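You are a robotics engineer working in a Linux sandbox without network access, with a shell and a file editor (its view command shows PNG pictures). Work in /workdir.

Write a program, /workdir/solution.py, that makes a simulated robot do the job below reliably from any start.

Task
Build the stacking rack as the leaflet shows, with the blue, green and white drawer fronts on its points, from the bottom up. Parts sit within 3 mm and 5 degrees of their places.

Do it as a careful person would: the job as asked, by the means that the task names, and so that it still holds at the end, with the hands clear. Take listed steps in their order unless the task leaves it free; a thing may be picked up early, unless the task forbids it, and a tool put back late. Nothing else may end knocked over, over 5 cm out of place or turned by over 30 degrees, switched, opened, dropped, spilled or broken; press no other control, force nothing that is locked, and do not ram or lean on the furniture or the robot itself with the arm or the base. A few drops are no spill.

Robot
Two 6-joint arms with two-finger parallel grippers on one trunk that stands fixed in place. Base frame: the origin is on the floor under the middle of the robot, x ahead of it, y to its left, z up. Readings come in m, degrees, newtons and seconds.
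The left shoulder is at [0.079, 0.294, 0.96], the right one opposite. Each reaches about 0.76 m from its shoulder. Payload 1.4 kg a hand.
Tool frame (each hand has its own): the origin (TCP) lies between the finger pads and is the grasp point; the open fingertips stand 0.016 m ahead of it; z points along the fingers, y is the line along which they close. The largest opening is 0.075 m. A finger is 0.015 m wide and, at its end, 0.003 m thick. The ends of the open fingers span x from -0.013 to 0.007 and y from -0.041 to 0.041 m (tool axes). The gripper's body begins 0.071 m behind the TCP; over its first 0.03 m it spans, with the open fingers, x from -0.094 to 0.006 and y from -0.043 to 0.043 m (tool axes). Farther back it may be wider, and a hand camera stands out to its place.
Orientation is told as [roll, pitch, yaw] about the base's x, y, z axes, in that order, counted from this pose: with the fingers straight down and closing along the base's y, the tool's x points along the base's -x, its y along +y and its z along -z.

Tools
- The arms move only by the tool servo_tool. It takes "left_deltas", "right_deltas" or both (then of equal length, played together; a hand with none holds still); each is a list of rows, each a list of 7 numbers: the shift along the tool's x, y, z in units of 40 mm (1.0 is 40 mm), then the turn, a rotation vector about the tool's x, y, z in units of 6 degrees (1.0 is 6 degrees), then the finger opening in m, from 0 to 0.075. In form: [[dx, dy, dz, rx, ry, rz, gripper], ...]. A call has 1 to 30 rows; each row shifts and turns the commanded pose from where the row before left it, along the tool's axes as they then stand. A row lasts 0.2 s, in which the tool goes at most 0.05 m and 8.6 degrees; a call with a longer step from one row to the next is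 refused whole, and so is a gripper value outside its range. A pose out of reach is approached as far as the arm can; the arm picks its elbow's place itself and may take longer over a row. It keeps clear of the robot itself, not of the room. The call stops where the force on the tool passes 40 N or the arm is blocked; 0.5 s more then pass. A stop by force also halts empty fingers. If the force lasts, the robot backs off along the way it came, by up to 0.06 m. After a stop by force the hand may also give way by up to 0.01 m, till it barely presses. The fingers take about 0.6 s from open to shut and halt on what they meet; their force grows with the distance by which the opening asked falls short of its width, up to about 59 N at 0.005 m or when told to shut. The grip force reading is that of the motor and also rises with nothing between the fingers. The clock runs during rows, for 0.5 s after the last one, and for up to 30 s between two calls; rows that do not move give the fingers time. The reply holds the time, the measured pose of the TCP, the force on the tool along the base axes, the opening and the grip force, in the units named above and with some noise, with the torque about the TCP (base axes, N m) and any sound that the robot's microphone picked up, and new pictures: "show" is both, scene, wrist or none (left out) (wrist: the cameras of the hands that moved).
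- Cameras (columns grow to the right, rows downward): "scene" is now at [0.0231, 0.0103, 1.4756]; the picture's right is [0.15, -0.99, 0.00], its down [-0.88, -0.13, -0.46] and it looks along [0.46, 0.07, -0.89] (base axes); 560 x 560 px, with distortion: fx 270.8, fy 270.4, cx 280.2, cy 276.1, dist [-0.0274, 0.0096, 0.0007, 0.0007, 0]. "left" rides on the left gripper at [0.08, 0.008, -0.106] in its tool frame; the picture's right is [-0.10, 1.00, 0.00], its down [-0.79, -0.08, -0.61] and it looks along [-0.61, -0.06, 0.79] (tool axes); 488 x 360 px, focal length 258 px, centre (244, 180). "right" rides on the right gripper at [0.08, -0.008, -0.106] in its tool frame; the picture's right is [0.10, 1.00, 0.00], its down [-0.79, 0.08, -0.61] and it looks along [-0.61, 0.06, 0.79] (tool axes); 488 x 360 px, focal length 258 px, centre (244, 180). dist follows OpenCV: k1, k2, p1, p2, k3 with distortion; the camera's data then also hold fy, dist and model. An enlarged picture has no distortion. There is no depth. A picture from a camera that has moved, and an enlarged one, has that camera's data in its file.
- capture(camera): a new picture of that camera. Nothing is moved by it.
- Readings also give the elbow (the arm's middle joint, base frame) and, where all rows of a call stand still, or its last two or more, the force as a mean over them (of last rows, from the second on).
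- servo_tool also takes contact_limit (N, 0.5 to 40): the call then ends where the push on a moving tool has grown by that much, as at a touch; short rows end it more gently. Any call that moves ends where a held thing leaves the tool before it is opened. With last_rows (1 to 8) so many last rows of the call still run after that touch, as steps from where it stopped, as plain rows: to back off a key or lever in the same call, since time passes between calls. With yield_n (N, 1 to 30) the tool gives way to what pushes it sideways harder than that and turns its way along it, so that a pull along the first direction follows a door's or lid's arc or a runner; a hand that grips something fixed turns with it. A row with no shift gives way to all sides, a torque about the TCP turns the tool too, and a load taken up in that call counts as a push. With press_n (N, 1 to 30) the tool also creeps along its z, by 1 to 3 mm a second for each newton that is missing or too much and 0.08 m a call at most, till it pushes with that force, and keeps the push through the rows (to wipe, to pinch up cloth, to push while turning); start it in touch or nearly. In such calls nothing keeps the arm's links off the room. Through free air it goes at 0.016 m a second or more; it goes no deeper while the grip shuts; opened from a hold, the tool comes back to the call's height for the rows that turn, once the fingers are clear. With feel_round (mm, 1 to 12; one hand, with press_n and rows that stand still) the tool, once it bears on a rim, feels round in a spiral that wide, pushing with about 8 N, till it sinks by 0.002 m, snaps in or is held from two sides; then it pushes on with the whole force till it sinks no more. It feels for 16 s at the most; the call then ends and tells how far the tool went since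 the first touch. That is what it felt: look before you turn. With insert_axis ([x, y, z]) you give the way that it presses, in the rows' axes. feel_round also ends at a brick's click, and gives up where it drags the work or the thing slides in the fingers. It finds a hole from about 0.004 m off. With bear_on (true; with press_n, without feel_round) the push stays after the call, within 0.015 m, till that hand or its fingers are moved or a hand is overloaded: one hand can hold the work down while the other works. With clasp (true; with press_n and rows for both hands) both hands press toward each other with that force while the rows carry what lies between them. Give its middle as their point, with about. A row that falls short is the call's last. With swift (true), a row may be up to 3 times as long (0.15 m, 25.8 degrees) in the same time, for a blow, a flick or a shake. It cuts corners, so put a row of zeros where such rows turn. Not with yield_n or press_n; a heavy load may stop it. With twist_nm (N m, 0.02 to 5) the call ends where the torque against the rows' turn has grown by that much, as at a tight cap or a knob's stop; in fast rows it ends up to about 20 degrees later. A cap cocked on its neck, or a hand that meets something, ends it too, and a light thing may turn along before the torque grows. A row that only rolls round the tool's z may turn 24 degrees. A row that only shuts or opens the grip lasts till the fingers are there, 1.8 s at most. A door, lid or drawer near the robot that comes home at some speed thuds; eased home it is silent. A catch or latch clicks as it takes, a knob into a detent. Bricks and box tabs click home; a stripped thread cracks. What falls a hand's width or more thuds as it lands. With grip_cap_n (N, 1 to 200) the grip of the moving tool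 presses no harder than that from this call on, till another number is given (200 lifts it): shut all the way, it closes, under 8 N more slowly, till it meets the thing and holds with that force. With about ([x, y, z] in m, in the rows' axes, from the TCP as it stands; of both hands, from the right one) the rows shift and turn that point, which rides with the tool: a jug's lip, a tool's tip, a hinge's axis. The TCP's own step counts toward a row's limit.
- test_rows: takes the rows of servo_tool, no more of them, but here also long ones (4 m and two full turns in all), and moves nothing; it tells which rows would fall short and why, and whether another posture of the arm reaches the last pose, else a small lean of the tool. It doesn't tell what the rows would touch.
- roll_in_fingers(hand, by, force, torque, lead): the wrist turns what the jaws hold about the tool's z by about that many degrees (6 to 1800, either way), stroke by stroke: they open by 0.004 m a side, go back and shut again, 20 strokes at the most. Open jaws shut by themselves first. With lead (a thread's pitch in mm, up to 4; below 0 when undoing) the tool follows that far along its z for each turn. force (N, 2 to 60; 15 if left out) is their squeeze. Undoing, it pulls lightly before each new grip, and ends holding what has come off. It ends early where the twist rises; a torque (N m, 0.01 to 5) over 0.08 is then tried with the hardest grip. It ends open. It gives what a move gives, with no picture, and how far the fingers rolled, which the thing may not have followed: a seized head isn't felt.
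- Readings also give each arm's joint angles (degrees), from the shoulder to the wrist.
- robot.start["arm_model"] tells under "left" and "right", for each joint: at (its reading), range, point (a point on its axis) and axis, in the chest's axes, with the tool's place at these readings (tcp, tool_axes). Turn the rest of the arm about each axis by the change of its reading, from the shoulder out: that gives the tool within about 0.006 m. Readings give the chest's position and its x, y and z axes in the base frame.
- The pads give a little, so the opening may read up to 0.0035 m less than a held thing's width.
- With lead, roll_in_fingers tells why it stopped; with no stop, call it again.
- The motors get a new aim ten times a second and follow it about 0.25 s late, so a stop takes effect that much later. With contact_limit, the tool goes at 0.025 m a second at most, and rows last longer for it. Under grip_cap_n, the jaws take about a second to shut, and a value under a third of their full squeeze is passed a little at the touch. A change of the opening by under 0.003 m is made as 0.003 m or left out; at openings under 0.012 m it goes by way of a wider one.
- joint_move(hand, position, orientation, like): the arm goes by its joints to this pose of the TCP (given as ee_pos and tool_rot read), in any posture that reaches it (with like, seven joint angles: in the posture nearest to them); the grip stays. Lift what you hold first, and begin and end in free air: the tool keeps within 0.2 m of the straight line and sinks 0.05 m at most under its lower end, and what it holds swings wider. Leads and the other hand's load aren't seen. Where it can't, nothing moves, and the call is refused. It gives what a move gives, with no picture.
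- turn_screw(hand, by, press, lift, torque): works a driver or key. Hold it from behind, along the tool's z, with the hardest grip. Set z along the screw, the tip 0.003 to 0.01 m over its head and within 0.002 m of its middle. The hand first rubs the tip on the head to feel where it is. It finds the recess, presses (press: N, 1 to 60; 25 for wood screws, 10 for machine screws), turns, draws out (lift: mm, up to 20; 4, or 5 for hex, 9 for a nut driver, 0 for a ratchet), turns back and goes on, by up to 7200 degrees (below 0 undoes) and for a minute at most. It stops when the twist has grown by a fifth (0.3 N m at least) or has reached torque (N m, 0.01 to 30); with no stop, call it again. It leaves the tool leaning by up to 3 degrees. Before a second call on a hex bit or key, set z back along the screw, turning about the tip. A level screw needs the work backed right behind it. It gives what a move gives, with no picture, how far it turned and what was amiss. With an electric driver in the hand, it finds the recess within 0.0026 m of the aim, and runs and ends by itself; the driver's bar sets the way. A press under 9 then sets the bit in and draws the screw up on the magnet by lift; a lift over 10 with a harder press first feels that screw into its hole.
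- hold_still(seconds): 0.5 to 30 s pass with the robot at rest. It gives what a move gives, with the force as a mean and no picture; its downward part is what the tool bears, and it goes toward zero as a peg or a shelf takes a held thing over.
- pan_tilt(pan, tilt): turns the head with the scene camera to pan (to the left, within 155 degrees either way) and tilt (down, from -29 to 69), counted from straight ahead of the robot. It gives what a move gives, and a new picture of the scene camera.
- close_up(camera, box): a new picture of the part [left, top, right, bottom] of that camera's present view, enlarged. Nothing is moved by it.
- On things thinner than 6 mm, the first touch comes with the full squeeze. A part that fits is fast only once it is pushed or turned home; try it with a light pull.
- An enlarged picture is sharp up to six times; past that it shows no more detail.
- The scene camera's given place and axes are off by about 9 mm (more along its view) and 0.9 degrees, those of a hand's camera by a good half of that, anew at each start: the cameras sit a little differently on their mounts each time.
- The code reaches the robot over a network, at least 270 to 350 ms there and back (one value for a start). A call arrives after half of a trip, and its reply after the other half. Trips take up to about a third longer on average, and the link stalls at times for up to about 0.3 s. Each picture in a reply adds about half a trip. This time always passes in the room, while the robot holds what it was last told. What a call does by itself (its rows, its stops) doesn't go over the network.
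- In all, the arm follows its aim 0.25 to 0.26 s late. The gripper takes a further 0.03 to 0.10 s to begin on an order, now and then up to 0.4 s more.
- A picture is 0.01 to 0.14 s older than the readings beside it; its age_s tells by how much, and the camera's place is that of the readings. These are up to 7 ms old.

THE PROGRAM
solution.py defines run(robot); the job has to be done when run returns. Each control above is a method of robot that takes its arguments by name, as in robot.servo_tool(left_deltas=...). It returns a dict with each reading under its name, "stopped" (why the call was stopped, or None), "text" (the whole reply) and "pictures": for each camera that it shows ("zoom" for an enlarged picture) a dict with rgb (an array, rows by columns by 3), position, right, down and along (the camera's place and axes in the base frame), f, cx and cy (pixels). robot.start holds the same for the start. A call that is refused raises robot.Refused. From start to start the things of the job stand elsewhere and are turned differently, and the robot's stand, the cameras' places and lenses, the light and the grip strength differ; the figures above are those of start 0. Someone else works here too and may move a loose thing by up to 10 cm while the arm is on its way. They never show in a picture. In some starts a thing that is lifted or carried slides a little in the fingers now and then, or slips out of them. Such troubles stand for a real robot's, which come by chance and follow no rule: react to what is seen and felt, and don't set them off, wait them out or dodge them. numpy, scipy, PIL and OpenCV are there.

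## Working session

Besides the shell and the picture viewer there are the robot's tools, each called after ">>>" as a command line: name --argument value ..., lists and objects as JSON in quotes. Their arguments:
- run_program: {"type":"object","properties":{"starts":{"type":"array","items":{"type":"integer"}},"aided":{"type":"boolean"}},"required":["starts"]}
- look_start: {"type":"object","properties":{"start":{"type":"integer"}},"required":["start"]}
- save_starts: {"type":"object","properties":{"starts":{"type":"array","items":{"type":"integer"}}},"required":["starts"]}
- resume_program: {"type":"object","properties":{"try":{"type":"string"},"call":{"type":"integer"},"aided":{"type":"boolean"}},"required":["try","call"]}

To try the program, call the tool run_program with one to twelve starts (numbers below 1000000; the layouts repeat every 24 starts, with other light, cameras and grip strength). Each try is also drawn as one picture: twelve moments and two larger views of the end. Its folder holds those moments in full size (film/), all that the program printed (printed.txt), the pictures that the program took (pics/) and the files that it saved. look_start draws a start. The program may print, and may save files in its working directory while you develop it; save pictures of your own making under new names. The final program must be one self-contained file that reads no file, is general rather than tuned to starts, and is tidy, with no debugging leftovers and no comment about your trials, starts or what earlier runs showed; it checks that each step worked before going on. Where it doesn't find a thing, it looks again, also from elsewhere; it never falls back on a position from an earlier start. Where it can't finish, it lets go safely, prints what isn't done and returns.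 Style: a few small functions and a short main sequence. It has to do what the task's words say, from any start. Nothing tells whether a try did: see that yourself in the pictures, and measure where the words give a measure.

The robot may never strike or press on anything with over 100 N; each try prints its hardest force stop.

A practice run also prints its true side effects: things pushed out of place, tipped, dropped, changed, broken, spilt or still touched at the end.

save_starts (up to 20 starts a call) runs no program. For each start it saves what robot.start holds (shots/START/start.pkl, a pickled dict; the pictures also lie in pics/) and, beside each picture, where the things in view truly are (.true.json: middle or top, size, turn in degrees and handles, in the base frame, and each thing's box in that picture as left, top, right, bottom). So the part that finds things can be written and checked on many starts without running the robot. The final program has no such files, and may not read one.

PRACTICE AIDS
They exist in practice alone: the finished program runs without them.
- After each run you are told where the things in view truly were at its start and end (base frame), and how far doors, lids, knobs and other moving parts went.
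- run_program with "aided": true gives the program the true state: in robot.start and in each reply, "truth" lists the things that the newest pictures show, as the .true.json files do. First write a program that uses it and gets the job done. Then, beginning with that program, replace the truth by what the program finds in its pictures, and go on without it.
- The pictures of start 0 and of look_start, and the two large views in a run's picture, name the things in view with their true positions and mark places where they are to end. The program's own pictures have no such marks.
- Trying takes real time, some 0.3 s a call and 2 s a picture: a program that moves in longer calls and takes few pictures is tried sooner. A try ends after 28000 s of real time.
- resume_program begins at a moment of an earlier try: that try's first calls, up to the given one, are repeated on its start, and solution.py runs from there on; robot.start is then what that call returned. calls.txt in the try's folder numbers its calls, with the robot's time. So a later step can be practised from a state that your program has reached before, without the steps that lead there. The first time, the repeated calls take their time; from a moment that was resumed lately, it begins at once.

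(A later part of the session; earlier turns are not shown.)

```bash
cd /workdir; cat src/d_vision.py src/e_world.py src/f_survey.py
```

```text
# ---------------------------------------------------------------- matching edges

class View:
    """A pinhole picture and the frame of the camera that took it."""

    def __init__(self, picture, camera):
        self.rgb, self.camera, self.f = np.ascontiguousarray(picture['rgb']), camera, picture['f']
        self.centre = np.array([picture['cx'], picture['cy']]) - 0.5
        self.size = np.array(self.rgb.shape[1::-1])
        mix = np.array([[1, 1, 1], [3, 0, -3], [-2, 4, -2]], np.float32) / (3 * np.median(self.rgb[::4, ::4]))
        self.colour = cv2.transform(self.rgb.astype(np.float32), mix.astype(np.float32))
        self.faint, self.gaps = self.find_edges()

    def find_edges(self):
        """The contrast that counts as an edge, and for eight directions the way to the nearest one."""
        smooth = cv2.GaussianBlur(self.colour, (0, 0), 0.8)
        dx, dy = (cv2.Sobel(smooth, -1, *order, scale=1 / 8) for order in ((1, 0), (0, 1)))
        xx, yy, xy = (np.einsum('ijk,ijk->ij', a, b) for a, b in ((dx, dx), (dy, dy), (dx, dy)))
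        strength, angle = np.sqrt(xx + yy), np.arctan2(2 * xy, xx - yy) / 2
        faint = max(0.012, 2.2 * float(np.percentile(strength[::3, ::3][strength[::3, ::3] > 0], 35)))
        gradient = [(np.minimum(strength / faint, 200) * 100 * f(angle)).astype(np.int16) for f in (np.cos, np.sin)]
        ridge = cv2.Canny(*gradient, 100, 160, L2gradient=True) > 0
        gaps = []
        for direction in np.arange(8) * np.pi / 8:
            along = ridge.copy()
            along[ridge] = np.abs(np.cos(angle[ridge] - direction)) > 0.92
            gap = cv2.distanceTransform((~along).astype(np.uint8), cv2.DIST_L2, 3)
            gaps.append(np.minimum(4 * gap, 255).astype(np.uint8))
        return faint, np.array(gaps)

    def project(self, local):
        """Pixels of points that are given in the camera's axes."""
        return local[..., :2] / np.maximum(local[..., 2:], 1e-3) * self.f + self.centre

    def shows(self, pixels, border=4):
        return ((pixels > border) & (pixels < self.size - 1 - border)).all(-1)

    def outline(self, part, pose, solids, balls):
        """Points and tangents, in the part's axes, of its edges that this view should show."""
        eye = self.camera.pose()
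        points, tangents, normal_a, normal_b, radius = np.split(part.shape.edges, [3, 6, 9, 12], 1)
        sight = (invert(pose) @ eye)[:3, 3] - points
        points = points + radius * unit(np.cross(tangents, sight))
        widths = np.array([(n * sight).sum(1) for n in (normal_a, normal_b)]) * self.f * 10 * MM / norm(sight) ** 2
        keep = ((widths.max(0) > 2) | (radius[:, 0] != 0)) & ~((widths > 0.4) & (widths < 2)).any(0)
        keep &= norm(np.cross(tangents, unit(sight))) > 0.3
        world = apply(pose, points)
        keep &= self.shows(self.project(apply(invert(eye), world)))
        keep[keep] = ~solids.hide(eye[:3, 3], world[keep])
        if keep.any() and len(balls):
            rays, offsets = world[keep] - eye[:3, 3], balls[:, :3] - eye[:3, 3]
            nearest = np.clip(rays @ offsets.T / norm(rays)[:, None] ** 2, 0, 1)
            keep[keep] = (norm(nearest[..., None] * rays[:, None] - offsets) > balls[:, 3] + 2 * MM).all(1)
        return points[keep], tangents[keep]

    def linearise(self, pose, points, tangents):
        """Pixels, edge normals, and how a small motion of the pose moves the pixels."""
        relative = invert(self.camera.pose()) @ pose
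        local = apply(relative, points)
        lens = np.zeros((len(points), 2, 3))
        lens[:, 0, 0] = lens[:, 1, 1] = 1
        lens[:, :, 2] = -local[:, :2] / local[:, 2:]
        lens = lens * (self.f / local[:, 2, None, None]) @ relative[:3, :3]
        normals = unit(np.einsum('ijk,ik->ij', lens, tangents))[:, ::-1] * [1, -1]
        return self.project(local), normals, np.concatenate([lens, np.cross(points[:, None], lens)], 2)

    def search(self, pose, points, tangents, cov):
        """The motion of the pose, within the covariance, that best lays the points on edges."""
        every = 1 + len(points) // 120
        pixels, normals, slopes = self.linearise(pose, points[::every], tangents[::every])
        root = np.linalg.cholesky(cov + 1e-14 * np.eye(6))
        slopes = slopes @ root
        gram = np.einsum('ijk,ijl->kl', slopes, slopes) / len(slopes)
        reach = np.sqrt(np.trace(gram))
        if reach < 1.0:
            return np.zeros(6)
        directions = np.round(np.arctan2(normals[:, 1], normals[:, 0]) / np.pi * 8).astype(int) % 8
        random = np.random.default_rng(0)
        tries = random.standard_normal((int(np.clip(200 * reach, 300, 3000)), 6)) * 1.2
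        tries[0] = 0
        for blur in np.geomspace(max(reach / 3, 1.2), 1.0, 2 + int(1.5 * np.log2(reach))):
            moved = (pixels + 0.5).astype(np.float32) + (tries @ slopes.reshape(-1, 6).T).reshape(len(tries), -1, 2)
            u, v = (np.clip(moved[..., i], 0, self.size[i] - 1).astype(np.int32) for i in (0, 1))
            closeness = np.exp(-0.5 * (np.arange(256) / 4 / blur) ** 2)
            scores = closeness[self.gaps[directions, v, u]].mean(1) - 0.004 * norm(tries) ** 2
            best = tries[np.argsort(-scores)[:20]]
            scatter = np.linalg.cholesky(np.linalg.inv(4 * np.eye(6) + 4 * gram / blur ** 2))
            tries = np.r_[best, np.repeat(best, 20, 0) + random.standard_normal((400, 6)) @ scatter.T]
        return root @ best[0]

    def nearest_edges(self, pixels, normals, reach):
        """For each pixel, the way along its normal to the best edge; NaN where there is none."""
        steps = np.arange(-reach - 2.5, reach + 2.6, 0.5)
        spots = (pixels[:, None, None] + steps[:, None, None] * normals[:, None, None]
                 + np.array([-1.2, 0, 1.2])[:, None] * (normals[:, ::-1] * [1, -1])[:, None, None])
        spots = spots.reshape(len(pixels), -1, 2).astype(np.float32)
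        profile = cv2.remap(self.colour, spots, None, cv2.INTER_LINEAR, borderMode=cv2.BORDER_REPLICATE)
        profile = profile.reshape(len(pixels), len(steps), 3, 3).mean(2)
        slope = 2 * norm(gaussian_filter1d(profile, 1.4, axis=1, order=1))
        before, here, after = slope[:, :-2], slope[:, 1:-1], slope[:, 2:]
        peaks = (here > before) & (here >= after) & (here > self.faint) & (np.abs(steps[1:-1]) <= reach)
        ways = steps[1:-1] + 0.25 * (before - after) / np.minimum(before - 2 * here + after, -1e-9)
        best = (peaks * here * np.exp(-(steps[1:-1] / reach) ** 2)).argmax(1)
        return np.where(peaks.any(1), ways[np.arange(len(pixels)), best], np.nan)

    def fit(self, pose, points, tangents, cov, search_cov):
        """Fits the pose to the picture: the share of points on edges, the motion, and its evidence."""
        step = self.search(pose, points, tangents, search_cov)
        for reach, tolerance in ((3, 1.0), (2, 0.6), (2, 0.5)):
            pixels, normals, slopes = self.linearise(pose @ from_step(step), points, tangents)
            misses = self.nearest_edges(pixels, normals, reach)
            matched = np.isfinite(misses)
            slopes = np.einsum('ij,ijk->ik', normals, slopes)[matched]
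            wanted = misses[matched] + slopes @ step
            noise = (0.25 ** 2 + (norm(slopes[:, :3]) * 0.15 * MM) ** 2) * max(3, matched.sum() / 12)
            for _ in range(3):
                weights = 1 / noise / (1 + ((wanted - slopes @ step) / tolerance) ** 2)
                information, pull = (slopes.T * weights) @ slopes, (slopes.T * weights) @ wanted
                step = cov @ np.linalg.solve(np.eye(6) + information @ cov, pull)
        share = np.exp(-0.5 * (wanted - slopes @ step) ** 2).sum() / len(points)
        return share, step, information, pull


# ---------------------------------------------------------------- the table and what is on it

FRONTS = ['blue front', 'green front', 'white front']
STOCK = ['base', *FRONTS, *['tie'] * 2, *['rail'] * 6, *['post'] * 8]
NO_BALLS = np.zeros((0, 4))
CELL = 3 * MM
GRID = np.stack(np.meshgrid(np.arange(0.12, 1.05, CELL), np.arange(-0.75, 1.1, CELL), indexing='ij'), -1)


def cells(points):
    """Index of the grid cells under the points."""
    index = np.round((points[..., :2] - GRID[0, 0]) / CELL).astype(int)
    return tuple(np.moveaxis(np.clip(index, 0, np.array(GRID.shape[:2]) - 1), -1, 0))


class World:
    """The parts, and the work of keeping their poses in step with the pictures."""

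    def __init__(self):
        self.belief = Belief()
        self.table = Frame(self.belief, None, shift(z=0.74), spread(0, 0, 10, 0, 0, 0))
        self.parts = [Part(self.table, name) for name in STOCK]
        self.base = self.parts[0]
        self.inland = self.leeway = np.ones(GRID.shape[:2], np.float32)

    def known(self, *but):
        return [part for part in self.parts if part.found and part not in but]

    def loose(self, *but):
        return [part for part in self.known(self.base, *but) if not part.fitted]

    def solids(self, *but):
        return Solids(part.placed() for part in self.known(*but))

    def clearance(self, balls, solids):
        """The gap around each ball: to the table, to the solids, and to tall strange things."""
        centres, radii = balls[..., :3], balls[..., 3]
        height = centres[..., 2] - self.table.pose()[2, 3]
        strange = np.hypot(self.leeway[cells(centres)] - 8 * MM, np.maximum(height - 0.35, 0))
        return np.minimum(np.minimum(height, strange), solids.distance(centres, 0.07)) - radii

    def brush(self, balls):
        """Allows for a small shift of each part that the balls may have touched, unless pins hold it."""
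        for part in self.known(self.base):
            if part.parent in (self.table, self.base) and (part.kind == 'front' or not part.fitted):
                if (Solids([part.placed()]).distance(balls[:, :3], 0.07) - balls[:, 3]).min() < 1.5 * MM:
                    self.belief.loosen(part, part.carry(spread(1.2, 1.2, 0, 0, 0, 0.5), upright(part.pose())))

    def relation(self, view, part):
        """Jacobian and covariance of the part's pose as the camera sees it."""
        jacobian = adjoint(invert(part.pose())) @ (part.jacobian() - view.camera.jacobian())
        return jacobian, jacobian @ self.belief.cov @ jacobian.T

    def register(self, view, outlines):
        """Aligns the camera roughly with all the given parts at once."""
        lead = max(outlines, key=lambda part: len(outlines[part][0]))
        moves = {part: invert(lead.pose()) @ part.pose() for part in outlines}
        points = np.concatenate([apply(moves[part], outlines[part][0]) for part in outlines])
        tangents = np.concatenate([outlines[part][1] @ moves[part][:3, :3].T for part in outlines])
        jacobian, cov = self.relation(view, lead)
        slopes = view.linearise(lead.pose(), points, tangents)[2]
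        gram = np.einsum('ijk,ijl->kl', slopes, slopes) / len(slopes)
        if np.trace(gram @ cov) > 4 ** 2:
            self.belief.fuse(jacobian, gram, gram @ view.search(lead.pose(), points, tangents, cov))

    def align(self, view, part, outline, doubt=None, near=False):
        """Fits one part; with a doubt, it is also sought farther off. Gives the share that matched."""
        jacobian, cov = self.relation(view, part)
        share, _, information, pull = view.fit(part.pose(), *outline, cov, spread(2, 2, 2, 1, 1, 1) if near else cov)
        if doubt is not None:
            wide = view.fit(part.pose(), *outline, cov + doubt, cov + doubt)
            if wide[0] > max(share + 0.12, 0.45):
                self.belief.loosen(part, doubt)
                share, _, information, pull = wide
        if share > 0.4:
            self.belief.fuse(jacobian, information, pull)
        return share

    def observe(self, view, balls=NO_BALLS, doubts=(), limit=0.5):
        """Updates everything from one picture. Gives the matched share of each part in sight."""
        def outlines(parts):
            solids = self.solids()
            drawn = {part: view.outline(part, part.pose(), solids, balls) for part in parts}
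            return {part: outline for part, outline in drawn.items() if len(outline[0]) >= 14}

        near = [part for part in self.known() if norm((part.pose() - view.camera.pose())[:3, 3]) < limit]
        resting = outlines(part for part in near if part.parent in (self.table, self.base))
        if resting:
            self.register(view, resting)
        seen = outlines(near)
        order = sorted(seen, key=lambda part: (part in doubts, -len(seen[part][0])))
        shares = {part: self.align(view, part, seen[part], dict(doubts).get(part)) for part in order}
        for part, share in shares.items():
            part.misses = 0 if share > 0.45 else part.misses + (share < 0.3 and len(seen[part][0]) >= 40)
        return shares


# ---------------------------------------------------------------- finding things from above

WOOD, STEEL = (0.55, -0.07, 0.05), (0.55, -0.47, -0.01)
# Tint against the table (light, red over blue, green); length, width and height of that face; poses.
LOOKS = {
    'base': [(WOOD, (230, 176, 20), [np.eye(4)])],
    'blue front': [((-0.05, -0.89, -0.03), (240, 90, 18), [np.eye(4)])],
    'green front': [((0.52, -0.38, 0.10), (240, 90, 18), [np.eye(4)])],
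    'white front': [((0.90, -0.42, 0.01), (240, 90, 18), [np.eye(4)])],
    'tie': [((0.28, 0.40, -0.16), (200, 25, 12), [np.eye(4)])],
    'rail': [(WOOD, (158, 26, 12), [np.eye(4)])],
    'post': [(STEEL, (20, 20, 62), [np.eye(4)])],
}


def top_view(view, height):
    """The picture laid on a level plane, as tints against the table; NaN outside the picture."""
    local = apply(invert(view.camera.pose()), np.dstack([GRID, np.full(GRID.shape[:2], height)]).reshape(-1, 3))
    pixels = view.project(local).reshape(GRID.shape).astype(np.float32)
    light = np.log(cv2.remap(cv2.GaussianBlur(view.rgb, (0, 0), 0.8), pixels, None, cv2.INTER_LINEAR) + np.float32(1))
    tints = light @ np.array([[1 / 3, 1, -0.5], [1 / 3, 0, 1], [1 / 3, -1, -0.5]], np.float32)
    tints[~view.shows(pixels)] = np.nan
    middle = tints[(np.abs(GRID - [0.55, 0.15]) < [0.25, 0.55]).all(-1)]
    return tints - np.nanmedian(middle[middle[:, 1] >= np.nanpercentile(middle[:, 1], 25)], 0)


def likeness(tints, tint):
    """How near the tints are to a part's; steel varies much in brightness."""
    tolerance = np.float32([0.36 if tint is STEEL else 0.22, 0.16, 0.06])
    return np.nan_to_num(np.exp(-norm((tints - np.float32(tint)) / tolerance) ** 4 / 4))


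def patches(likely, length, width):
    """Places and headings at which a patch of that size stands out, the clearest first."""
    half = np.array([length, width]) * MM / 2 / CELL
    steps = np.arange(-int(norm(half + 3)), int(norm(half + 3)) + 1)
    offsets = np.stack(np.meshgrid(steps, steps, indexing='ij'), -1)
    best, headings = np.zeros_like(likely), np.zeros_like(likely)
    for heading in np.arange(0, 180, 4 if length > width else 180) * DEG:
        beyond = np.abs(offsets @ turn(2, heading)[:2, :2]) - half
        beyond = beyond.max(-1) if length > width else norm(offsets) - half[0]
        inside, rim = beyond < 0, (beyond > 0.8) & (beyond < 3)
        score = cv2.filter2D(likely, -1, (inside / inside.sum() - rim / rim.sum()).astype(np.float32))
        headings[score > best] = heading
        best = np.maximum(best, score)
    while best.max() > 0.3:
        cell = np.unravel_index(best.argmax(), best.shape)
        place = shift(*GRID[cell]) @ turn(2, headings[cell])
        yield place
        best[(np.abs((GRID - GRID[cell]) @ place[:2, :2]) < np.maximum(half * CELL * 0.8, 0.012)).all(-1)] = 0


def detect(world, view, name, balls=NO_BALLS):
    """Seeks the missing parts of that name by their colour, and takes those whose edges fit."""
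    missing = [part for part in world.parts if part.name == name and not part.found]
    for tint, (length, width, height), rests in LOOKS[name]:
        if not missing:
            return
        top = world.table.pose()[2, 3]
        likely = likeness(top_view(view, top + height * MM), tint) * (world.inland > 0) * (world.leeway > 0.03)
        for place in itertools.islice(patches(likely, length, width), 24):
            part, solids, place = missing[0], world.solids(), world.table.pose() @ place
            foot, face = apply(place, np.outer([4, height], Z) * MM)
            if solids.distance(foot, 0.1) < 0 or solids.hide(view.camera.pose()[:3, 3], face[None])[0]:
                continue
            fits = [try_pose(world, view, part, place, rest, balls) for rest in rests]
            share, pose = max(fits, key=lambda fit: fit[0])
            if share > 0.55:
                part.attach(world.table, pose, spread(20, 20, 0.1, 0.05, 0.05, 5), place)
                missing.pop(0).found = True
                world.align(view, part, view.outline(part, pose, world.solids(), balls), near=True)
                if not missing:
                    return


def try_pose(world, view, part, place, rest, balls):
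    """How well the part fits at about that place, and where exactly."""
    pose = place @ rest
    part.attach(world.table, pose, spread(4, 4, 0.1, 0.05, 0.05, 3), place)
    solids = Solids(other.placed() for other in [part, *world.known()])
    outline = view.outline(part, pose, solids, balls)
    if len(outline[0]) < 30:
        return 0.0, pose
    cov = part.carry(spread(4, 4, 0.1, 0.05, 0.05, 3), place)
    share, step = view.fit(pose, *outline, world.relation(view, part)[1], cov)[:2]
    step = adjoint(rest) @ step
    return share, place @ shift(*step[:2]) @ turn(2, step[5]) @ rest


def first_line(mask):
    """The straight line on which most rows of the mask begin."""
    rows = np.flatnonzero(mask.any(1))[::3]
    return np.poly1d(siegelslopes(mask[rows].argmax(1), rows)[:2])


def map_table(world, view):
    """Maps how far each spot is from the table's edges and from tall things that are not parts."""
    top = world.table.pose()[2, 3]
    light, red, green = np.moveaxis(np.nan_to_num(top_view(view, top), nan=9), -1, 0)
    bare = (np.abs(light + 0.1) < 0.45) & (np.abs(red) < 0.2) & (np.abs(green) < 0.08)
    points = np.dstack([GRID, np.full(GRID.shape[:2], top + MM)]).reshape(-1, 3)
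    covered = world.solids().hide(view.camera.pose()[:3, 3], points).reshape(bare.shape)
    usual = bare | (cv2.dilate(covered.astype(np.uint8), np.ones((7, 7))) > 0)
    wide = cv2.morphologyEx(cv2.medianBlur(usual.astype(np.uint8), 5), cv2.MORPH_OPEN, np.ones((25, 25)))
    labels = cv2.connectedComponents(wide)[1]
    wide = labels == labels[cells(world.base.pose()[:3, 3])]
    rows = slice(cells(np.array([0.7, 0]))[0])
    row, column = np.indices(wide.shape)
    table = ((row > first_line(wide.T)(column)) & (column > first_line(wide[rows])(row))
             & (column[:, ::-1] > first_line(wide[rows, ::-1])(row))).astype(np.uint8)
    strange = cv2.morphologyEx(cv2.medianBlur(table & ~usual, 5), cv2.MORPH_OPEN, np.ones((13, 13)))
    world.inland = cv2.distanceTransform(table, cv2.DIST_L2, 5) * CELL
    world.leeway = cv2.distanceTransform(1 - strange, cv2.DIST_L2, 5).clip(0, 100) * CELL


def head_view(robot, world, camera=None):
    """One sharp picture of the table, pieced together from enlarged pictures of the head camera."""
    tiles = [robot.close_up(camera='scene', box=[u, v, u + 190, v + 190])['pictures']['zoom']
             for v in (90, 275) for u in (0, 185, 370)]
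    f, middle = tiles[1]['f'], np.array([900.0, 600.0])
    rgb = np.zeros((1200, 1800, 3), np.uint8)
    for tile in tiles:
        scale = f / tile['f']
        warp = np.c_[scale * np.eye(2), middle - 0.5 - scale * (np.array([tile['cx'], tile['cy']]) - 0.5)]
        cv2.warpAffine(tile['rgb'], warp, rgb.shape[1::-1], rgb, cv2.INTER_LINEAR, cv2.BORDER_TRANSPARENT)
    camera = camera or Frame(world.belief, None, camera_pose(tiles[1]), spread(9, 9, 15, 1, 1, 1))
    return View(dict(rgb=rgb, f=f, cx=middle[0], cy=middle[1]), camera)


def camera_pose(picture):
    pose = shift(*picture['position'])
    pose[:3, :3] = Rotation.from_matrix(np.stack([picture[key] for key in ('right', 'down', 'along')], 1)).as_matrix()
    return pose
```

```bash
cd /workdir; cat src/g_arm.py src/h_plan.py
```

```text
# ---------------------------------------------------------------- the arms

STIFFNESS = np.array([80, 80, 80, 10, 10, 10.0])            # N m a radian
SHAKE = np.outer([0.8, -0.62, 0.46, -0.32, 0.2, -0.1, 0], [1, 0, 0, 0, 1, 1]) * DEG  # frees joints from friction
DRIFT = np.diag((np.array([0.15, 0.15, 0.2, 0.25, 0.25, 0.25]) * DEG) ** 2)
LEANS = np.arange(-40, 20) * DEG
CRUISE = 0.11                                               # over the table; clears a standing post
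WEIGHTS = {'front': 2.6, 'post': 0.6, 'rail': 0.25, 'tie': 0.3, 'base': 0.0}  # N


def ball_row(a, b, radius):
    """Balls that fill the space between two centres (mm)."""
    count = 1 + int(np.ceil(norm(np.subtract(b, a)) / (1.4 * radius)))
    return np.c_[np.linspace(a, b, count), np.full(count, radius)] * MM


FINGER = np.concatenate([ball_row((6.5 - r, r, z), (back + r, r, z), r) for z, back, r in (
    (14.3, -6.5, 1.7), (10.5, -10, 2.2), (5.5, -14, 2.9), (-1, -19, 3.7), (-9, -26, 4.9), (-19, -36, 6.5),
    (-32, -52, 9.5), (-50, -92, 14))])
HAND = np.concatenate([*(ball_row((-6, y, -77), (-85, y, -77), 14) for y in (-33, -11, 11, 33)),
                       ball_row((-44, 0, -110), (-44, 0, -175), 30), ball_row((-85, -15, -97), (-85, 15, -97), 15),
                       ball_row((-5, 0, -122), (65, 0, -122), 9), ball_row((86, -8, -122), (86, 8, -122), 15)])
LINKS = {2: ball_row((0, 0, 0), (0, 0, 252), 38),
         3: np.r_[ball_row((-45, 0, 74), (-80, 0, 74), 32), ball_row((-45, 0, 30), (-45, 0, 30), 35)]}


def place_balls(poses, balls):
    centres = apply(poses, balls[:, :3])
    return np.concatenate([centres, np.broadcast_to(balls[:, 3:], centres.shape[:-1] + (1,))], -1)


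def hand_balls(opening):
    finger = FINGER + [0, opening / 2, 0, 0]
    return np.r_[finger, finger * [1, -1, 1, 1], HAND]


class Arm:
    """One arm: where its tool truly is, and how to bring it somewhere.

    Joint angles are those of the readings; poses are true ones.
    """

    def __init__(self, robot, world, side):
        self.robot, self.world, self.side, self.held = robot, world, side, None
        belief, start = world.belief, robot.start
        self.linkage = Linkage(start['arm_model'][side], np.array(start['chest position']))
        self.root = Frame(belief, None, np.eye(4), spread(2, 2, 2, 0.1, 0.1, 0.1))
        self.offset, self.drift = Angles(belief, np.eye(6) * (2.5 * DEG) ** 2), Angles(belief, DRIFT)
        self.aim = self.reading(start)
        self.q, self.width = self.linkage.inverse(self.aim), start[side + '_grip_width']
        self.opening, self.lag = self.width, np.zeros(6)
        mount = invert(self.aim) @ camera_pose(start['pictures'][side])
        self.camera = Frame(belief, self, mount, spread(4, 4, 5, 0.7, 0.7, 0.7))
        self.home = np.array([90 if side == 'left' else -90, 0, 80, 80, 0, 0]) * DEG

    def reading(self, reply):
        pose = shift(*reply[self.side + '_ee_pos'])
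        pose[:3, :3] = Rotation.from_euler('xyz', reply[self.side + '_tool_rot'], degrees=True).as_matrix()
        return pose @ turn(1, np.pi)

    def true(self, q):
        return q + self.offset.value + self.drift.value

    def pose(self, q=None):
        return self.root.pose() @ self.linkage.forward(self.true(self.q if q is None else q))

    def jacobian(self):
        out = self.root.jacobian()
        out[:, self.offset.slot] = out[:, self.drift.slot] = adjoint(self.root.pose()) @ self.linkage.screws(self.true(self.q))
        return out

    def joints(self, poses):
        return self.linkage.inverse(invert(self.root.pose()) @ poses) - self.true(0)

    def room(self, q):
        """The angle that is left to the nearest joint limit, or to a nearly straight elbow."""
        straight = np.minimum(q, self.true(q))[..., 2] - self.linkage.bend - 10 * DEG
        return np.minimum(np.minimum(q - self.linkage.low, self.linkage.high - q).min(-1), straight)

    def allowed(self, q, margin):
        return np.clip(q, self.linkage.low + margin + 8 * DEG * np.eye(6)[2], self.linkage.high - margin)

    def nearest(self, poses):
        """Joint angles for poses in free air; to reach them, the tool leans about its TCP as little as will do."""
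        x, y, z = np.moveaxis(poses[..., None, :3, 3], -1, 0)
        pivots = shift(x, y, z) @ turn(2, np.arctan2(y - self.linkage.hub[1], x - self.linkage.hub[0]))
        q = self.joints(pivots @ turn(1, LEANS) @ invert(pivots) @ poses[..., None, :, :])
        best = (np.abs(LEANS) + 8 * np.maximum(2 * DEG - self.room(q), 0)).argmin(-1)
        return self.allowed(np.take_along_axis(q, best[..., None, None], -2)[..., 0, :], 2 * DEG)

    def balls(self, q, opening, load=NO_BALLS):
        """The space that the arm takes up, with a load that is given in the tool's axes."""
        frames = [self.root.pose() @ frame for frame in self.linkage.frames(self.true(q))]
        return np.concatenate([place_balls(frames[-1], np.r_[hand_balls(opening), load]),
                               *(place_balls(frames[link], balls) for link, balls in LINKS.items())], -2)

    def space(self, q, opening):
        """The arm's balls, each with a margin that grows with its distance from the fingers."""
        balls = self.balls(q, opening)
        far = norm(balls[..., :3] - self.pose(q)[..., None, :3, 3])
        balls[..., 3] += np.clip(0.06 * far - 2 * MM, 0, 0.012)
        return balls

    def droop(self, q):
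        """How far the held part's weight bends each joint."""
        if not self.held:
            return np.zeros(6)
        force, centre = WEIGHTS[self.held.kind] * Z, (self.pose(q) @ self.held.local)[:3, 3]
        return self.linkage.screws(self.true(q)).T @ np.r_[force, np.cross(centre, force)] / STIFFNESS

    def drive(self, path, opening=None, rest=1, show=False):
        """Follows joint angles row by row, making up for lag and load. Gives the reply."""
        self.opening = np.clip(self.opening if opening is None else opening, 0, 0.075)
        rows = []
        for q in path:
            if self.room(q) < -20 * DEG:
                raise Trouble(f'the way leads out of the {self.side} arm\'s reach')
            aim = self.linkage.forward(self.allowed(q + self.lag + self.droop(q), 0.3 * DEG))
            while norm(to_step(invert(self.aim) @ aim)) > 1e-6:
                step = to_step(invert(self.aim) @ aim)
                step /= np.ceil(max(norm(step[:3]) / 0.048, norm(step[3:]) / (8.3 * DEG)))
                rows.append([*(step[:3] / 0.04), *(step[3:] / (6 * DEG)), self.opening])
                self.aim = self.aim @ from_step(step)
        rows += [[0, 0, 0, 0, 0, 0, self.opening]] * max(rest, not rows)
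        for first in range(0, len(rows), 30):
            deltas = {self.side + '_deltas': np.array(rows[first:first + 30], float).tolist()}
            reply = self.robot.servo_tool(**deltas, show='wrist' if show and first + 30 >= len(rows) else 'none')
            self.sense(reply)
            if reply['stopped']:
                self.regain(reply)
                raise Trouble(f"the {self.side} arm was stopped: {reply['stopped']}")
        self.world.brush(place_balls(self.pose(), hand_balls(self.width)))
        return reply

    def sense(self, reply):
        q = self.linkage.inverse(self.reading(reply))
        keep = np.exp(-np.abs(q - self.q).max() / (30 * DEG) - 0.01)
        self.drift.value *= keep
        self.world.belief.loosen(self.drift, (1 - keep ** 2) * DRIFT, keep)
        self.q, self.width = q, reply[self.side + '_grip_width']

    def regain(self, reply):
        """After a stop the robot's aim is unknown, so it is set to where the tool stands."""
        self.aim = self.reading(reply)
        self.sense(self.robot.joint_move(hand=self.side, position=reply[self.side + '_ee_pos'],
                                         orientation=reply[self.side + '_tool_rot']))

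    def line(self, goal, step):
        """Joint angles that take the tool straight to the goal."""
        start = self.pose()
        way = to_step(invert(start) @ goal)
        count = int(np.ceil(max(norm(way[:3]) / step, norm(way[3:]) / (4 * DEG), 1e-6)))
        return self.joints(np.array([start @ from_step(way * (i + 1) / count) for i in range(count)]))

    def sweep(self, a, b, step=0.035):
        """Joint angles that lead evenly from one posture to another."""
        poses = self.linkage.forward(np.linspace(a, b, 6))
        steps = np.array([to_step(invert(one) @ other) for one, other in zip(poses, poses[1:])])
        count = int(np.ceil(5 * max(norm(steps[:, :3]).max(), 0.3 * norm(steps[:, 3:]).max(), 1e-6) / step))
        return np.linspace(a, b, count + 1)[1:]

    def route(self, goal, opening):
        """A path to the goal's joint angles that keeps clear of everything."""
        solids, load = self.world.solids(self.held), NO_BALLS
        if self.held:
            load = apply(self.held.local, self.held.shape.edges[::3, :3])
            load = np.c_[load, np.full(len(load), MM)]
        ends = self.pose(np.array([self.q, goal]))[:, :3, 3]

        @functools.cache
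        def tightest(a, b):
            path = self.sweep(a, b, 0.015)
            away = norm(self.pose(path)[:, None, :3, 3] - ends).min(1)
            gaps = self.world.clearance(self.balls(path, opening, load), solids).min(1)
            return gaps[gaps < 0.35 * away - 2 * MM].min(initial=np.inf)

        def stations(q):
            out = turn(2, q[0])[:3, 0]
            moves = np.array([up * Z - back * out for up in (0, 0.03, 0.06, 0.1, 0.15, 0.21) for back in (0, 0.06, 0.14)])
            found = np.r_[[q], self.nearest(shift(*moves[1:].T) @ self.pose(q))]
            balls = self.balls(found, opening, load)
            low = np.maximum(self.world.table.pose()[2, 3] + CRUISE - (balls[..., 2] - balls[..., 3]).min(1), 0)
            return zip(norm(moves) + 5 * low * (norm(ends[0, :2] - ends[1, :2]) > 0.06), found)

        pairs = sorted(itertools.product(stations(self.q), stations(goal)), key=lambda pair: pair[0][0] + pair[1][0])
        for gap, ((_, a), (_, b)) in itertools.product((0.022, 0.01, 0.003, -0.003), pairs):
            if all(tightest(tuple(one), tuple(other)) > gap for one, other in ((self.q, a), (b, goal), (a, b))):
                return np.concatenate([self.sweep(self.q, a), self.sweep(a, b), self.sweep(b, goal)])
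        raise Trouble(f'the {self.side} arm has no clear path')

    def travel(self, goal, opening=None, show=False):
        widest = max(self.width, opening or 0)
        return self.drive(self.route(goal, widest), opening, rest=2, show=show)

    def hover(self, goal, learning):
        """Comes down on the goal from just above it, and learns by how much the joints lag."""
        down = self.joints(shift(z=np.linspace(8 * MM, 0, len(SHAKE))) @ goal)
        reply = self.drive(np.r_[self.line(shift(z=8 * MM) @ goal, 0.025), down + SHAKE], show=True)
        self.lag = np.clip(self.lag + learning * (down[-1] - self.q), -3 * DEG, 3 * DEG)
        return reply

    def plumb(self, goal, start, end, step, show=False):
        """Moves upright between two heights over the goal."""
        heights = np.linspace(start, end, 1 + int(np.ceil(abs(end - start) / step)))[1:]
        return self.drive(self.joints(shift(z=heights) @ goal), show=show)

    def rise(self, height):
        """Goes straight up, slowly at first, as far as the joints allow."""
        heights = np.r_[3, 6, 10, 15, 21, 28, np.arange(40, 200, 15)] * MM
        return self.drive(self.nearest(shift(z=heights[heights <= height + MM]) @ self.pose()), rest=2, show=True)

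    def grip(self, opening, show=False):
        return self.drive([], opening, rest=3, show=show)

    def look(self, reply, doubts=(), limit=0.5):
        """Brings the world up to date with the hand camera's picture in the reply."""
        view = View(reply['pictures'][self.side], self.camera)
        balls = place_balls(self.pose(), np.r_[hand_balls(self.width)[:2 * len(FINGER) + 24]])
        return self.world.observe(view, balls, doubts, limit)


# ---------------------------------------------------------------- grips

GAPE = 14 * MM      # how much wider than a part the fingers open
ASIDE = 4.0         # the cost of having to put a part aside; an easy grip costs about 0.3


class Grips:
    """Ways to hold a kind of part, as tool poses in its axes.

    A grip may come in askew, from its entry pose; the jaws then swing the part square.
    """

    def __init__(self, kind, symmetry, rows):
        self.shape, self.turns = SHAPES[kind], turn(2, np.arange(symmetry) * 2 * np.pi / symmetry)
        own = Solids([(self.shape, np.eye(4))])
        rows = [row for row in rows if (own.distance(apply(row[0], HAND[:, :3]), 0.05) > HAND[:, 3] + 5 * MM).all()]
        self.poses, self.swings, self.widths, self.spans, self.costs = (np.array(column) for column in zip(*rows))
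        self.entries = self.swings[:, -1] @ self.poses


def grip_row(x, y, floor, heading, pitch, width, cost=0.0, by_tip=False, skew=0):
    """A grip at (x, y) with the fingertips at the floor's height; by_tip puts the tips there, not the TCP."""
    tool = turn(1, np.pi - pitch * DEG)
    tips = apply(tool, np.array([[6.5, 0, 16], [-5, 0, 16], [0, 0, 16]]))
    lead = by_tip * tips[0 if pitch > 15 else 2, 0]
    pose = shift(x * MM, y * MM, (floor - tips[:, 2].min()) * MM) @ turn(2, heading * DEG) @ shift(-lead * MM) @ tool
    swing = shift(x * MM) @ turn(2, np.linspace(0, skew, 4) * DEG) @ shift(-x * MM)
    span = width / np.cos(skew * DEG) + 30 * abs(np.tan(skew * DEG))
    return pose, swing, width * MM, span * MM, cost + 0.6 * ((pitch - 15) / 40) ** 2 + abs(skew) / 30


PITCHES = (-40, -25, -10, 0, 10, 18, 26, 34, 42, 48, 54)
GRIPS = {
    'base': Grips('base', 2, [grip_row(x, y, 24, heading, pitch, 10) for x, y in PINS[:2]
                              for heading in range(0, 360, 20) for pitch in (0, 15, 30, 42, 50)]),
    'rail': Grips('rail', 2, [*(grip_row(x, 0, 3, 0, pitch, 26, (x / 50) ** 2, True)
                                for x in (-68, -45, -20, 0, 20, 45) for pitch in PITCHES),
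                              *(grip_row(x, 0, 3, 0, pitch, 26, (x / 50) ** 2, True, skew)
                                for x in (-58, -30, 0) for pitch in PITCHES[5:-1] for skew in (-35, -20, 20, 35))]),
    'tie': Grips('tie', 2, [grip_row(x, 0, 6.5, 0, pitch, 25, ((x + 10) / 45) ** 2 + (pitch / 45) ** 2, True)
                            for x in (-70, -45, -20, 5, 30) for pitch in PITCHES]),
    'post': Grips('post', 24, [grip_row(0, 0, 35, 0, pitch, 22) for pitch in PITCHES]),
    'front': Grips('front', 2, [grip_row(0, 0, 22, heading, pitch, 22)
                                for heading in range(0, 180, 15) for pitch in PITCHES[2:]]),
}
RAKES = Grips('tie', 2, [grip_row(-72, 0, 3, 0, pitch, 25, 0, True) for pitch in PITCHES[5:]])
PRESSES = Grips('tie', 2, [grip_row(x, 0, 12, heading, pitch, 0, abs(x) / 30, True)
                           for x in (0, -20) for heading in range(0, 180, 30) for pitch in PITCHES[3:-1]])


class Scene:
    """What has to be kept clear of: fixed things, and parts that can be put aside at a cost."""

    def __init__(self, world, fixed, movable=()):
        self.world, self.placed, self.fixed = world, fixed, Solids(fixed)
        self.movable = {part: Solids([part.placed()]) for part in movable}

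    def gaps(self, balls):
        return {part: solids.distance(balls[..., :3], 0.07) - balls[..., 3] for part, solids in self.movable.items()}

    def blockers(self, balls):
        return [part for part, gaps in self.gaps(balls).items() if gaps.min() <= 0]

    def arm_cost(self, balls):
        """A cost for each set of balls that grows as things come near; infinite if a fixed thing is in the way."""
        def nearness(gaps):
            cost = 12 * (balls[..., 3] * np.clip(1 - gaps / (16 * MM), 0, 1) ** 3).sum(-1)
            return np.where(gaps.min(-1) > 0, np.minimum(cost, ASIDE - 1), np.inf)

        return (nearness(self.world.clearance(balls, self.fixed))
                + sum(np.minimum(nearness(gaps), ASIDE) for gaps in self.gaps(balls).values()))

    def ground_cost(self, balls):
        """The same for a part that slides over the table."""
        edge = np.minimum(self.world.inland[cells(balls)], self.world.leeway[cells(balls)])
        free = (np.minimum(edge, self.fixed.distance(balls[..., :3], 0.07)) > balls[..., 3]).all(-1)
        return np.where(free, 0, np.inf) + sum(ASIDE * (gaps.min(-1) <= 0) for gaps in self.gaps(balls).values())


def ground(shape, poses, margin):
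    """Balls that cover the ground under a run of poses."""
    balls = place_balls(poses, shape.ground + [0, 0, 0, margin])
    return balls.reshape(balls.shape[:-3] + (-1, 4))


def posture_cost(arm, tools, rise):
    """Joint angles for the tool poses, and a cost that grows near the limits, there or the rise higher."""
    q = arm.joints(tools)
    room = np.minimum(arm.room(q), arm.room(arm.joints(shift(z=rise) @ tools)) + 2 * DEG)
    return q, np.where(room > 4 * DEG, 2 * np.exp(-np.abs(room) / (6 * DEG)), np.inf)


def grip_costs(arms, grips, pose, scene=None, taking=False, useful=None, rise=0.02, gape=GAPE):
    """How awkward each arm, turn of the part and grip is at the pose; infinite where it can't be."""
    poses = pose[..., None, :, :] @ grips.turns
    costs = np.full(pose.shape[:-2] + (len(arms), len(grips.turns), len(grips.poses)), np.inf)
    for i, arm in enumerate(arms):
        chosen = np.flatnonzero(np.isfinite(grips.costs if useful is None else useful[i]))
        tools = poses[..., None, :, :] @ (grips.entries if taking else grips.poses)[chosen]
        q, cost = posture_cost(arm, tools, rise)
        openings = (grips.spans if taking else grips.widths)[chosen] + gape
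        for opening in np.unique(openings) if scene else ():
            these = np.isfinite(cost) & (openings == opening)
            if these.any():
                cost[these] += scene.arm_cost(arm.space(q[these], opening))
        costs[..., i, :, :][..., chosen] = cost + taking * grips.costs[chosen]
    askew = grips.spans > grips.widths
    if scene and taking and askew.any():
        costs[..., askew] += scene.ground_cost(ground(grips.shape, poses[:, None, None] @ grips.swings[askew, 1:], 5 * MM))
    return costs


def cheapest(costs):
    return np.unravel_index(np.argmin(costs), costs.shape)


# ---------------------------------------------------------------- the leaflet

class Step:
    """One part's seat in the base's axes; the last depth to it is on pins, the last drop it slides by itself."""

    def __init__(self, name, x, y, z, heading=0, depth=0, drop=0, gape=GAPE):
        self.name, self.kind = name, name.split()[-1]
        self.seat = shift(x * MM, y * MM, z * MM) @ turn(2, heading * DEG)
        self.depth, self.drop, self.gape = depth * MM, drop * MM, gape
        self.part = None


def leaflet():
    """The steps in the leaflet's order, in groups whose own order is free."""
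    groups = []
    for front, z in zip(FRONTS, (20, 94, 168)):
        groups.append([Step('rail', x, 0, z, 90, 28) for x in (-85, 85)])
        groups.append([Step(front, 0, 0, z + 22)])
        groups.append([Step('post', x, y, z + 12, 0, 16) for x, y in PINS])
    groups[-1] = [Step('tie', 0, y, 180, 0, 16, 11, -5 * MM) for y in (-64, 64)]
    return groups


# ---------------------------------------------------------------- plans

class Hold:
    """One arm and one grip: the cheapest in a table of costs by arm, turn of the part and grip."""

    def __init__(self, arms, grips, costs):
        self.side, twist, self.row = cheapest(costs)
        self.arm, self.grips, self.cost = arms[self.side], grips, costs.min()
        self.turn, self.width, self.span = grips.turns[twist], grips.widths[self.row], grips.spans[self.row]
        self.pose, self.entry = self.turn @ grips.poses[self.row], self.turn @ grips.entries[self.row]

    def only(self, costs):
        """The table with nothing left in it but this arm and grip."""
        kept = np.full_like(costs, np.inf)
        kept[self.side, :, self.row] = costs[self.side, :, self.row]
        return kept

    def space(self, poses, gape=GAPE):
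        """What the arm takes up when it holds the part at the poses."""
        return self.arm.space(self.arm.joints(poses @ self.pose), self.width + gape).reshape(-1, 4)

    def entry_space(self, pose):
        """What the arm and the swinging part take up as the part is gripped."""
        swing = ground(self.grips.shape, pose @ self.turn @ self.grips.swings[self.row, 1:], 5 * MM)
        return np.r_[self.arm.space(self.arm.joints(pose @ self.entry), self.span + GAPE),
                     swing if self.span > self.width else NO_BALLS]


def free_spots(world, shape, solids, avoid, random):
    """Poses on the table that are clear of the solids and of the balls to avoid, and the gap around each."""
    x, y, heading = random.uniform((0.2, -0.7, 0), (0.7, 0.95, np.pi), (8000, 3)).T
    spots = world.table.pose() @ shift(x, y) @ turn(2, heading)
    balls = place_balls(spots, shape.ground)
    edge = np.minimum(world.inland[cells(balls)], world.leeway[cells(balls)]) - 10 * MM
    gaps = (np.minimum(edge, solids.distance(balls[..., :3], 0.07)) - balls[..., 3]).min(1)
    top = world.table.pose()[2, 3] + shape.edges[:, 2].max()
    for ball in avoid[avoid[:, 2] - avoid[:, 3] < top + 10 * MM]:
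        near = np.flatnonzero((gaps > 0) & (norm(spots[:, :2, 3] - ball[:2]) < 0.2))
        across = np.maximum(norm(balls[near, :, :2] - ball[:2]) - balls[near, :, 3], 0).min(1)
        gaps[near] = np.minimum(gaps[near], np.hypot(across, max(ball[2] - top, 0)) - ball[3] + 4 * MM)
    kept = np.flatnonzero(gaps > 12 * MM)[:500]
    return spots[kept], gaps[kept]


def trail(pose, point, ways, slowness):
    """Poses through which a part swings into line as it is pulled along each way by one of its points."""
    ways = ways[..., None, :] * np.linspace(0, 1, 9)[:, None]
    first = bearing(-pose[:3, :2] @ point) - bearing(-ways[..., -1:, :])
    lag = np.tan(first / 2)
    angles = 2 * (np.arctan(lag * np.exp(-norm(ways) / slowness)) - np.arctan(lag))
    return shift(ways[..., 0], ways[..., 1]) @ pose @ shift(*point) @ turn(2, angles) @ shift(*-point)


def hook_pose(rail, point, heading):
    """A tie's pose, sloping down along the heading, with its far hole on the rail's point."""
    return upright(rail @ shift(*point, 16 * MM)) @ turn(2, heading) @ turn(1, 10 * DEG) @ shift(-85 * MM)
```

```bash
cd /workdir; cat src/i_hands.py
```

```text
# ---------------------------------------------------------------- taking and putting

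NUDGED = spread(6, 6, 0.2, 0.1, 0.1, 4)
SLID = spread(6, 1.5, 6, 2, 7, 3)
RESTING = spread(1.5, 1.5, 0.1, 0.05, 0.05, 1.5)
UNSURE = spread(1, 1, 3, 1.5, 1.5, 0.7)
PINNED = spread(0.35, 0.35, 0.2, 0.15, 0.15, 0.2)
DRAGGED = spread(12, 12, 0.1, 0.05, 0.05, 8)


def approach(arm, tool, height, opening=None):
    """Travels to a place well above the tool pose, and takes a picture there."""
    return arm.travel(arm.nearest(shift(z=height) @ tool), opening, show=True)


def check_place(arm, reply, part, doubt=NUDGED):
    """Looks at a part that is not held, and at everything else in sight."""
    if arm.look(reply, {part: part.carry(doubt, upright(part.pose()))}).get(part, 0) < 0.45:
        part.misses += 2
        raise Trouble(f'the {part.name} is not where it was expected')


def check_hold(arm, reply):
    """Looks at the held part, which may have slid, and at everything else in sight."""
    part = arm.held
    arm.world.belief.loosen(part, part.carry(spread(0.3, 0.05, 0.3, 0.05, 0.3, 0.1), arm.pose()))
    if arm.look(reply, {part: part.carry(SLID, arm.pose())}).get(part, 0) < 0.45 or arm.width < 3 * MM:
        raise Trouble(f'the {part.name} has slipped')


def reach_for(arm, part, entry, opening, tolerance=1.8 * MM):
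    """Brings the fingers down to the entry pose on the part."""
    def miss():
        return (arm.pose() - part.pose() @ entry)[:3, 3]

    check_place(arm, approach(arm, part.pose() @ entry, 0.07, opening), part)
    for learning in (1.0, 0.6, 0.5, 0.5):
        check_place(arm, arm.hover(shift(z=0.022) @ part.pose() @ entry, learning), part)
        if norm(miss()[:2]) < tolerance and abs(miss()[2] - 0.022) < 3 * MM:
            break
    arm.plumb(part.pose() @ entry, 0.022, 0, 6 * MM)
    if miss()[2] > 1.5 * MM:
        arm.plumb(part.pose() @ entry, 0, -min(miss()[2], 5 * MM), 0.01)


def clasp(hold, part):
    """Shuts the fingers on the part. Gives its pose in the tool's axes."""
    arm = hold.arm
    reach_for(arm, part, hold.entry, hold.span + GAPE)
    sits = invert(arm.pose()) @ part.pose() @ hold.entry @ invert(hold.pose)
    sits[1, 3] = invert(hold.pose)[1, 3]
    arm.grip(0.0)
    if not hold.width - 5 * MM < arm.width < hold.width + 3 * MM:
        arm.grip(hold.span + GAPE)
        raise Trouble(f'the fingers missed the {part.name}')
    return sits


def take(hold, part):
    """Grips the part, lifts it, and checks how it sits in the fingers."""
    arm, sits = hold.arm, clasp(hold, part)
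    part.attach(arm, arm.pose() @ sits, spread(2, 0.7, 2, 1, 1.5, 1.5), arm.pose())
    arm.held = part
    check_hold(arm, arm.rise(0.04))


def misfit(part, seat):
    """How far the part's ends are from the seat: sideways, and in height."""
    half = 0.8 * part.shape.solids[0, 3]
    ends = np.array([[-half, 0, 0], [half, 0, 0]])
    misses = apply(part.pose(), ends) - apply(seat, ends)
    return norm(misses[:, :2]).max(), misses[:, 2].max()


def best_turn(arm, seat, rise, gape):
    """Of the held part's equal poses at the seat, the one that suits the arm best."""
    part, world = arm.held, arm.world
    turns = GRIPS[part.kind].turns
    tools = seat @ turns @ invert(part.local)
    q = arm.joints(tools)
    room = np.minimum(arm.room(q), arm.room(arm.joints(shift(z=rise) @ tools)) + 2 * DEG)
    costs = np.where(room > -2 * DEG, np.exp(-np.maximum(room, -2 * DEG) / (4 * DEG)) * 2, np.inf)
    gaps = world.clearance(arm.balls(q, arm.width + gape), world.solids(part))
    costs += np.where(gaps.min(1) > -2.5 * MM, np.exp(-np.maximum(gaps, 0) / (6 * MM)).mean(1) * 30, np.inf)
    if not np.isfinite(costs.min()):
        raise Trouble(f'the {part.name} cannot be brought to its place as it is held')
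    return turns[costs.argmin()]


def put(arm, frame, seat, tolerance, depth=0.0, drop=0.0, gape=GAPE):
    """Lowers the held part onto a seat that is given in the frame's axes. Gives the seat as it was met."""
    part, above = arm.held, depth + 6 * MM
    seat = seat @ best_turn(arm, shift(z=drop) @ frame.pose() @ seat, above - drop, gape)

    def tool():
        return frame.pose() @ seat @ invert(part.local)

    check_hold(arm, approach(arm, tool(), above + 0.03))
    for _ in range(5):
        for learning in (1.0, 0.6, 0.5, 0.4, 0.4):
            check_hold(arm, arm.hover(shift(z=above) @ tool(), learning))
            aside, height = misfit(part, frame.pose() @ seat)
            if aside < tolerance and abs(height - above) < 3 * MM:
                break
        check_hold(arm, arm.plumb(tool(), above, drop - 2.5 * MM, 3 * MM, show=True))
        if misfit(part, frame.pose() @ seat)[1] < max(depth - 6 * MM, drop + 2.5 * MM):
            return seat
        check_hold(arm, arm.rise(0.01))
    raise Trouble(f'the {part.name} does not go home')


def release(arm, frame, seat, cov, gape=GAPE):
    """Opens the fingers, draws them up, and looks for the part at the seat."""
    part = arm.held
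    arm.grip(arm.width + max(gape + 2 * MM, 3.5 * MM))
    arm.held = None
    part.attach(frame, frame.pose() @ seat, cov, upright(frame.pose() @ seat))
    check_place(arm, arm.rise(0.055), part, 4 * cov)


def set_down(arm, spot):
    """Puts the held part on the table."""
    table = arm.world.table
    release(arm, table, put(arm, table, invert(table.pose()) @ spot, 4 * MM), RESTING)


def press(hold, part, seat):
    """Pushes a part that hangs on its pins down to the seat, with shut fingers."""
    arm = hold.arm
    reach_for(arm, part, hold.entry, 0.0)
    arm.plumb(part.pose() @ hold.entry, 0, -misfit(part, seat)[1] - 12 * MM, 4 * MM)
    part.attach(part.parent, seat, UNSURE, seat)
    arm.rise(0.01)
    check_place(arm, arm.rise(0.055), part, 4 * UNSURE)


def centre(hold, front, seat):
    """Shifts a front that is a little off, by shutting the fingers where its knob should be."""
    arm = hold.arm
    entry = invert(front.pose()) @ shift(*(seat - front.pose())[:2, 3]) @ front.pose() @ hold.entry
    reach_for(arm, front, entry, hold.span + GAPE, 0.8 * MM)
    arm.grip(0.0)
    arm.grip(hold.span + GAPE)
    check_place(arm, arm.rise(0.055), front)


def drag(hold, part, poses):
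    """Slides the part over the table. The joints give under the load, so the aim leads by as much."""
    arm, table = hold.arm, hold.arm.world.table
    tools = poses @ invert(poses[0]) @ part.pose()
    sits = clasp(hold, part)
    way = arm.joints(tools @ invert(sits))
    count = 1 + int(norm((poses[-1] - poses[0])[:3, 3]) / 0.05)
    path = np.concatenate([way[:1], *(np.linspace(a, b, count + 1)[1:] for a, b in zip(way, way[1:])), way[[-1, -1]]])
    try:
        for a, b in zip(path, path[1:]):
            arm.drive(np.linspace(a, b, 3)[1:])
            arm.lag = np.clip(0.93 * arm.lag + 0.7 * (b - arm.q), -8 * DEG, 8 * DEG)
    finally:
        arm.lag = np.zeros(6)
        arm.drive([arm.q])
        pose = arm.pose() @ sits
        pose = table.pose() @ shift(*pose[:2, 3]) @ turn(2, bearing(pose[:, 0]))
        part.attach(table, pose, DRAGGED, pose)
        arm.grip(hold.span + 2 * GAPE)
    arm.rise(0.1)
    part.misses = 2


def pull(arm, rail, point, heading, way):
    """Hooks the held tie over one of the rail's points, and pulls the rail along the way."""
    table = arm.world.table
    hook = put(arm, rail, invert(rail.pose()) @ hook_pose(rail.pose(), point, heading), 2 * MM, 6 * MM)
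    tool = shift(z=-2.5 * MM) @ rail.pose() @ hook @ invert(arm.held.local)
    end = trail(rail.pose(), point, way, 0.16)[-1]
    arm.drive(arm.joints(shift(*np.outer(way, np.linspace(0, 1, 2 + int(norm(way) / (6 * MM))))) @ tool))
    rail.attach(table, end, spread(4, 4, 0.1, 0.05, 0.05, 15), upright(end @ shift(*point)))
    check_place(arm, arm.rise(0.055), rail)
```

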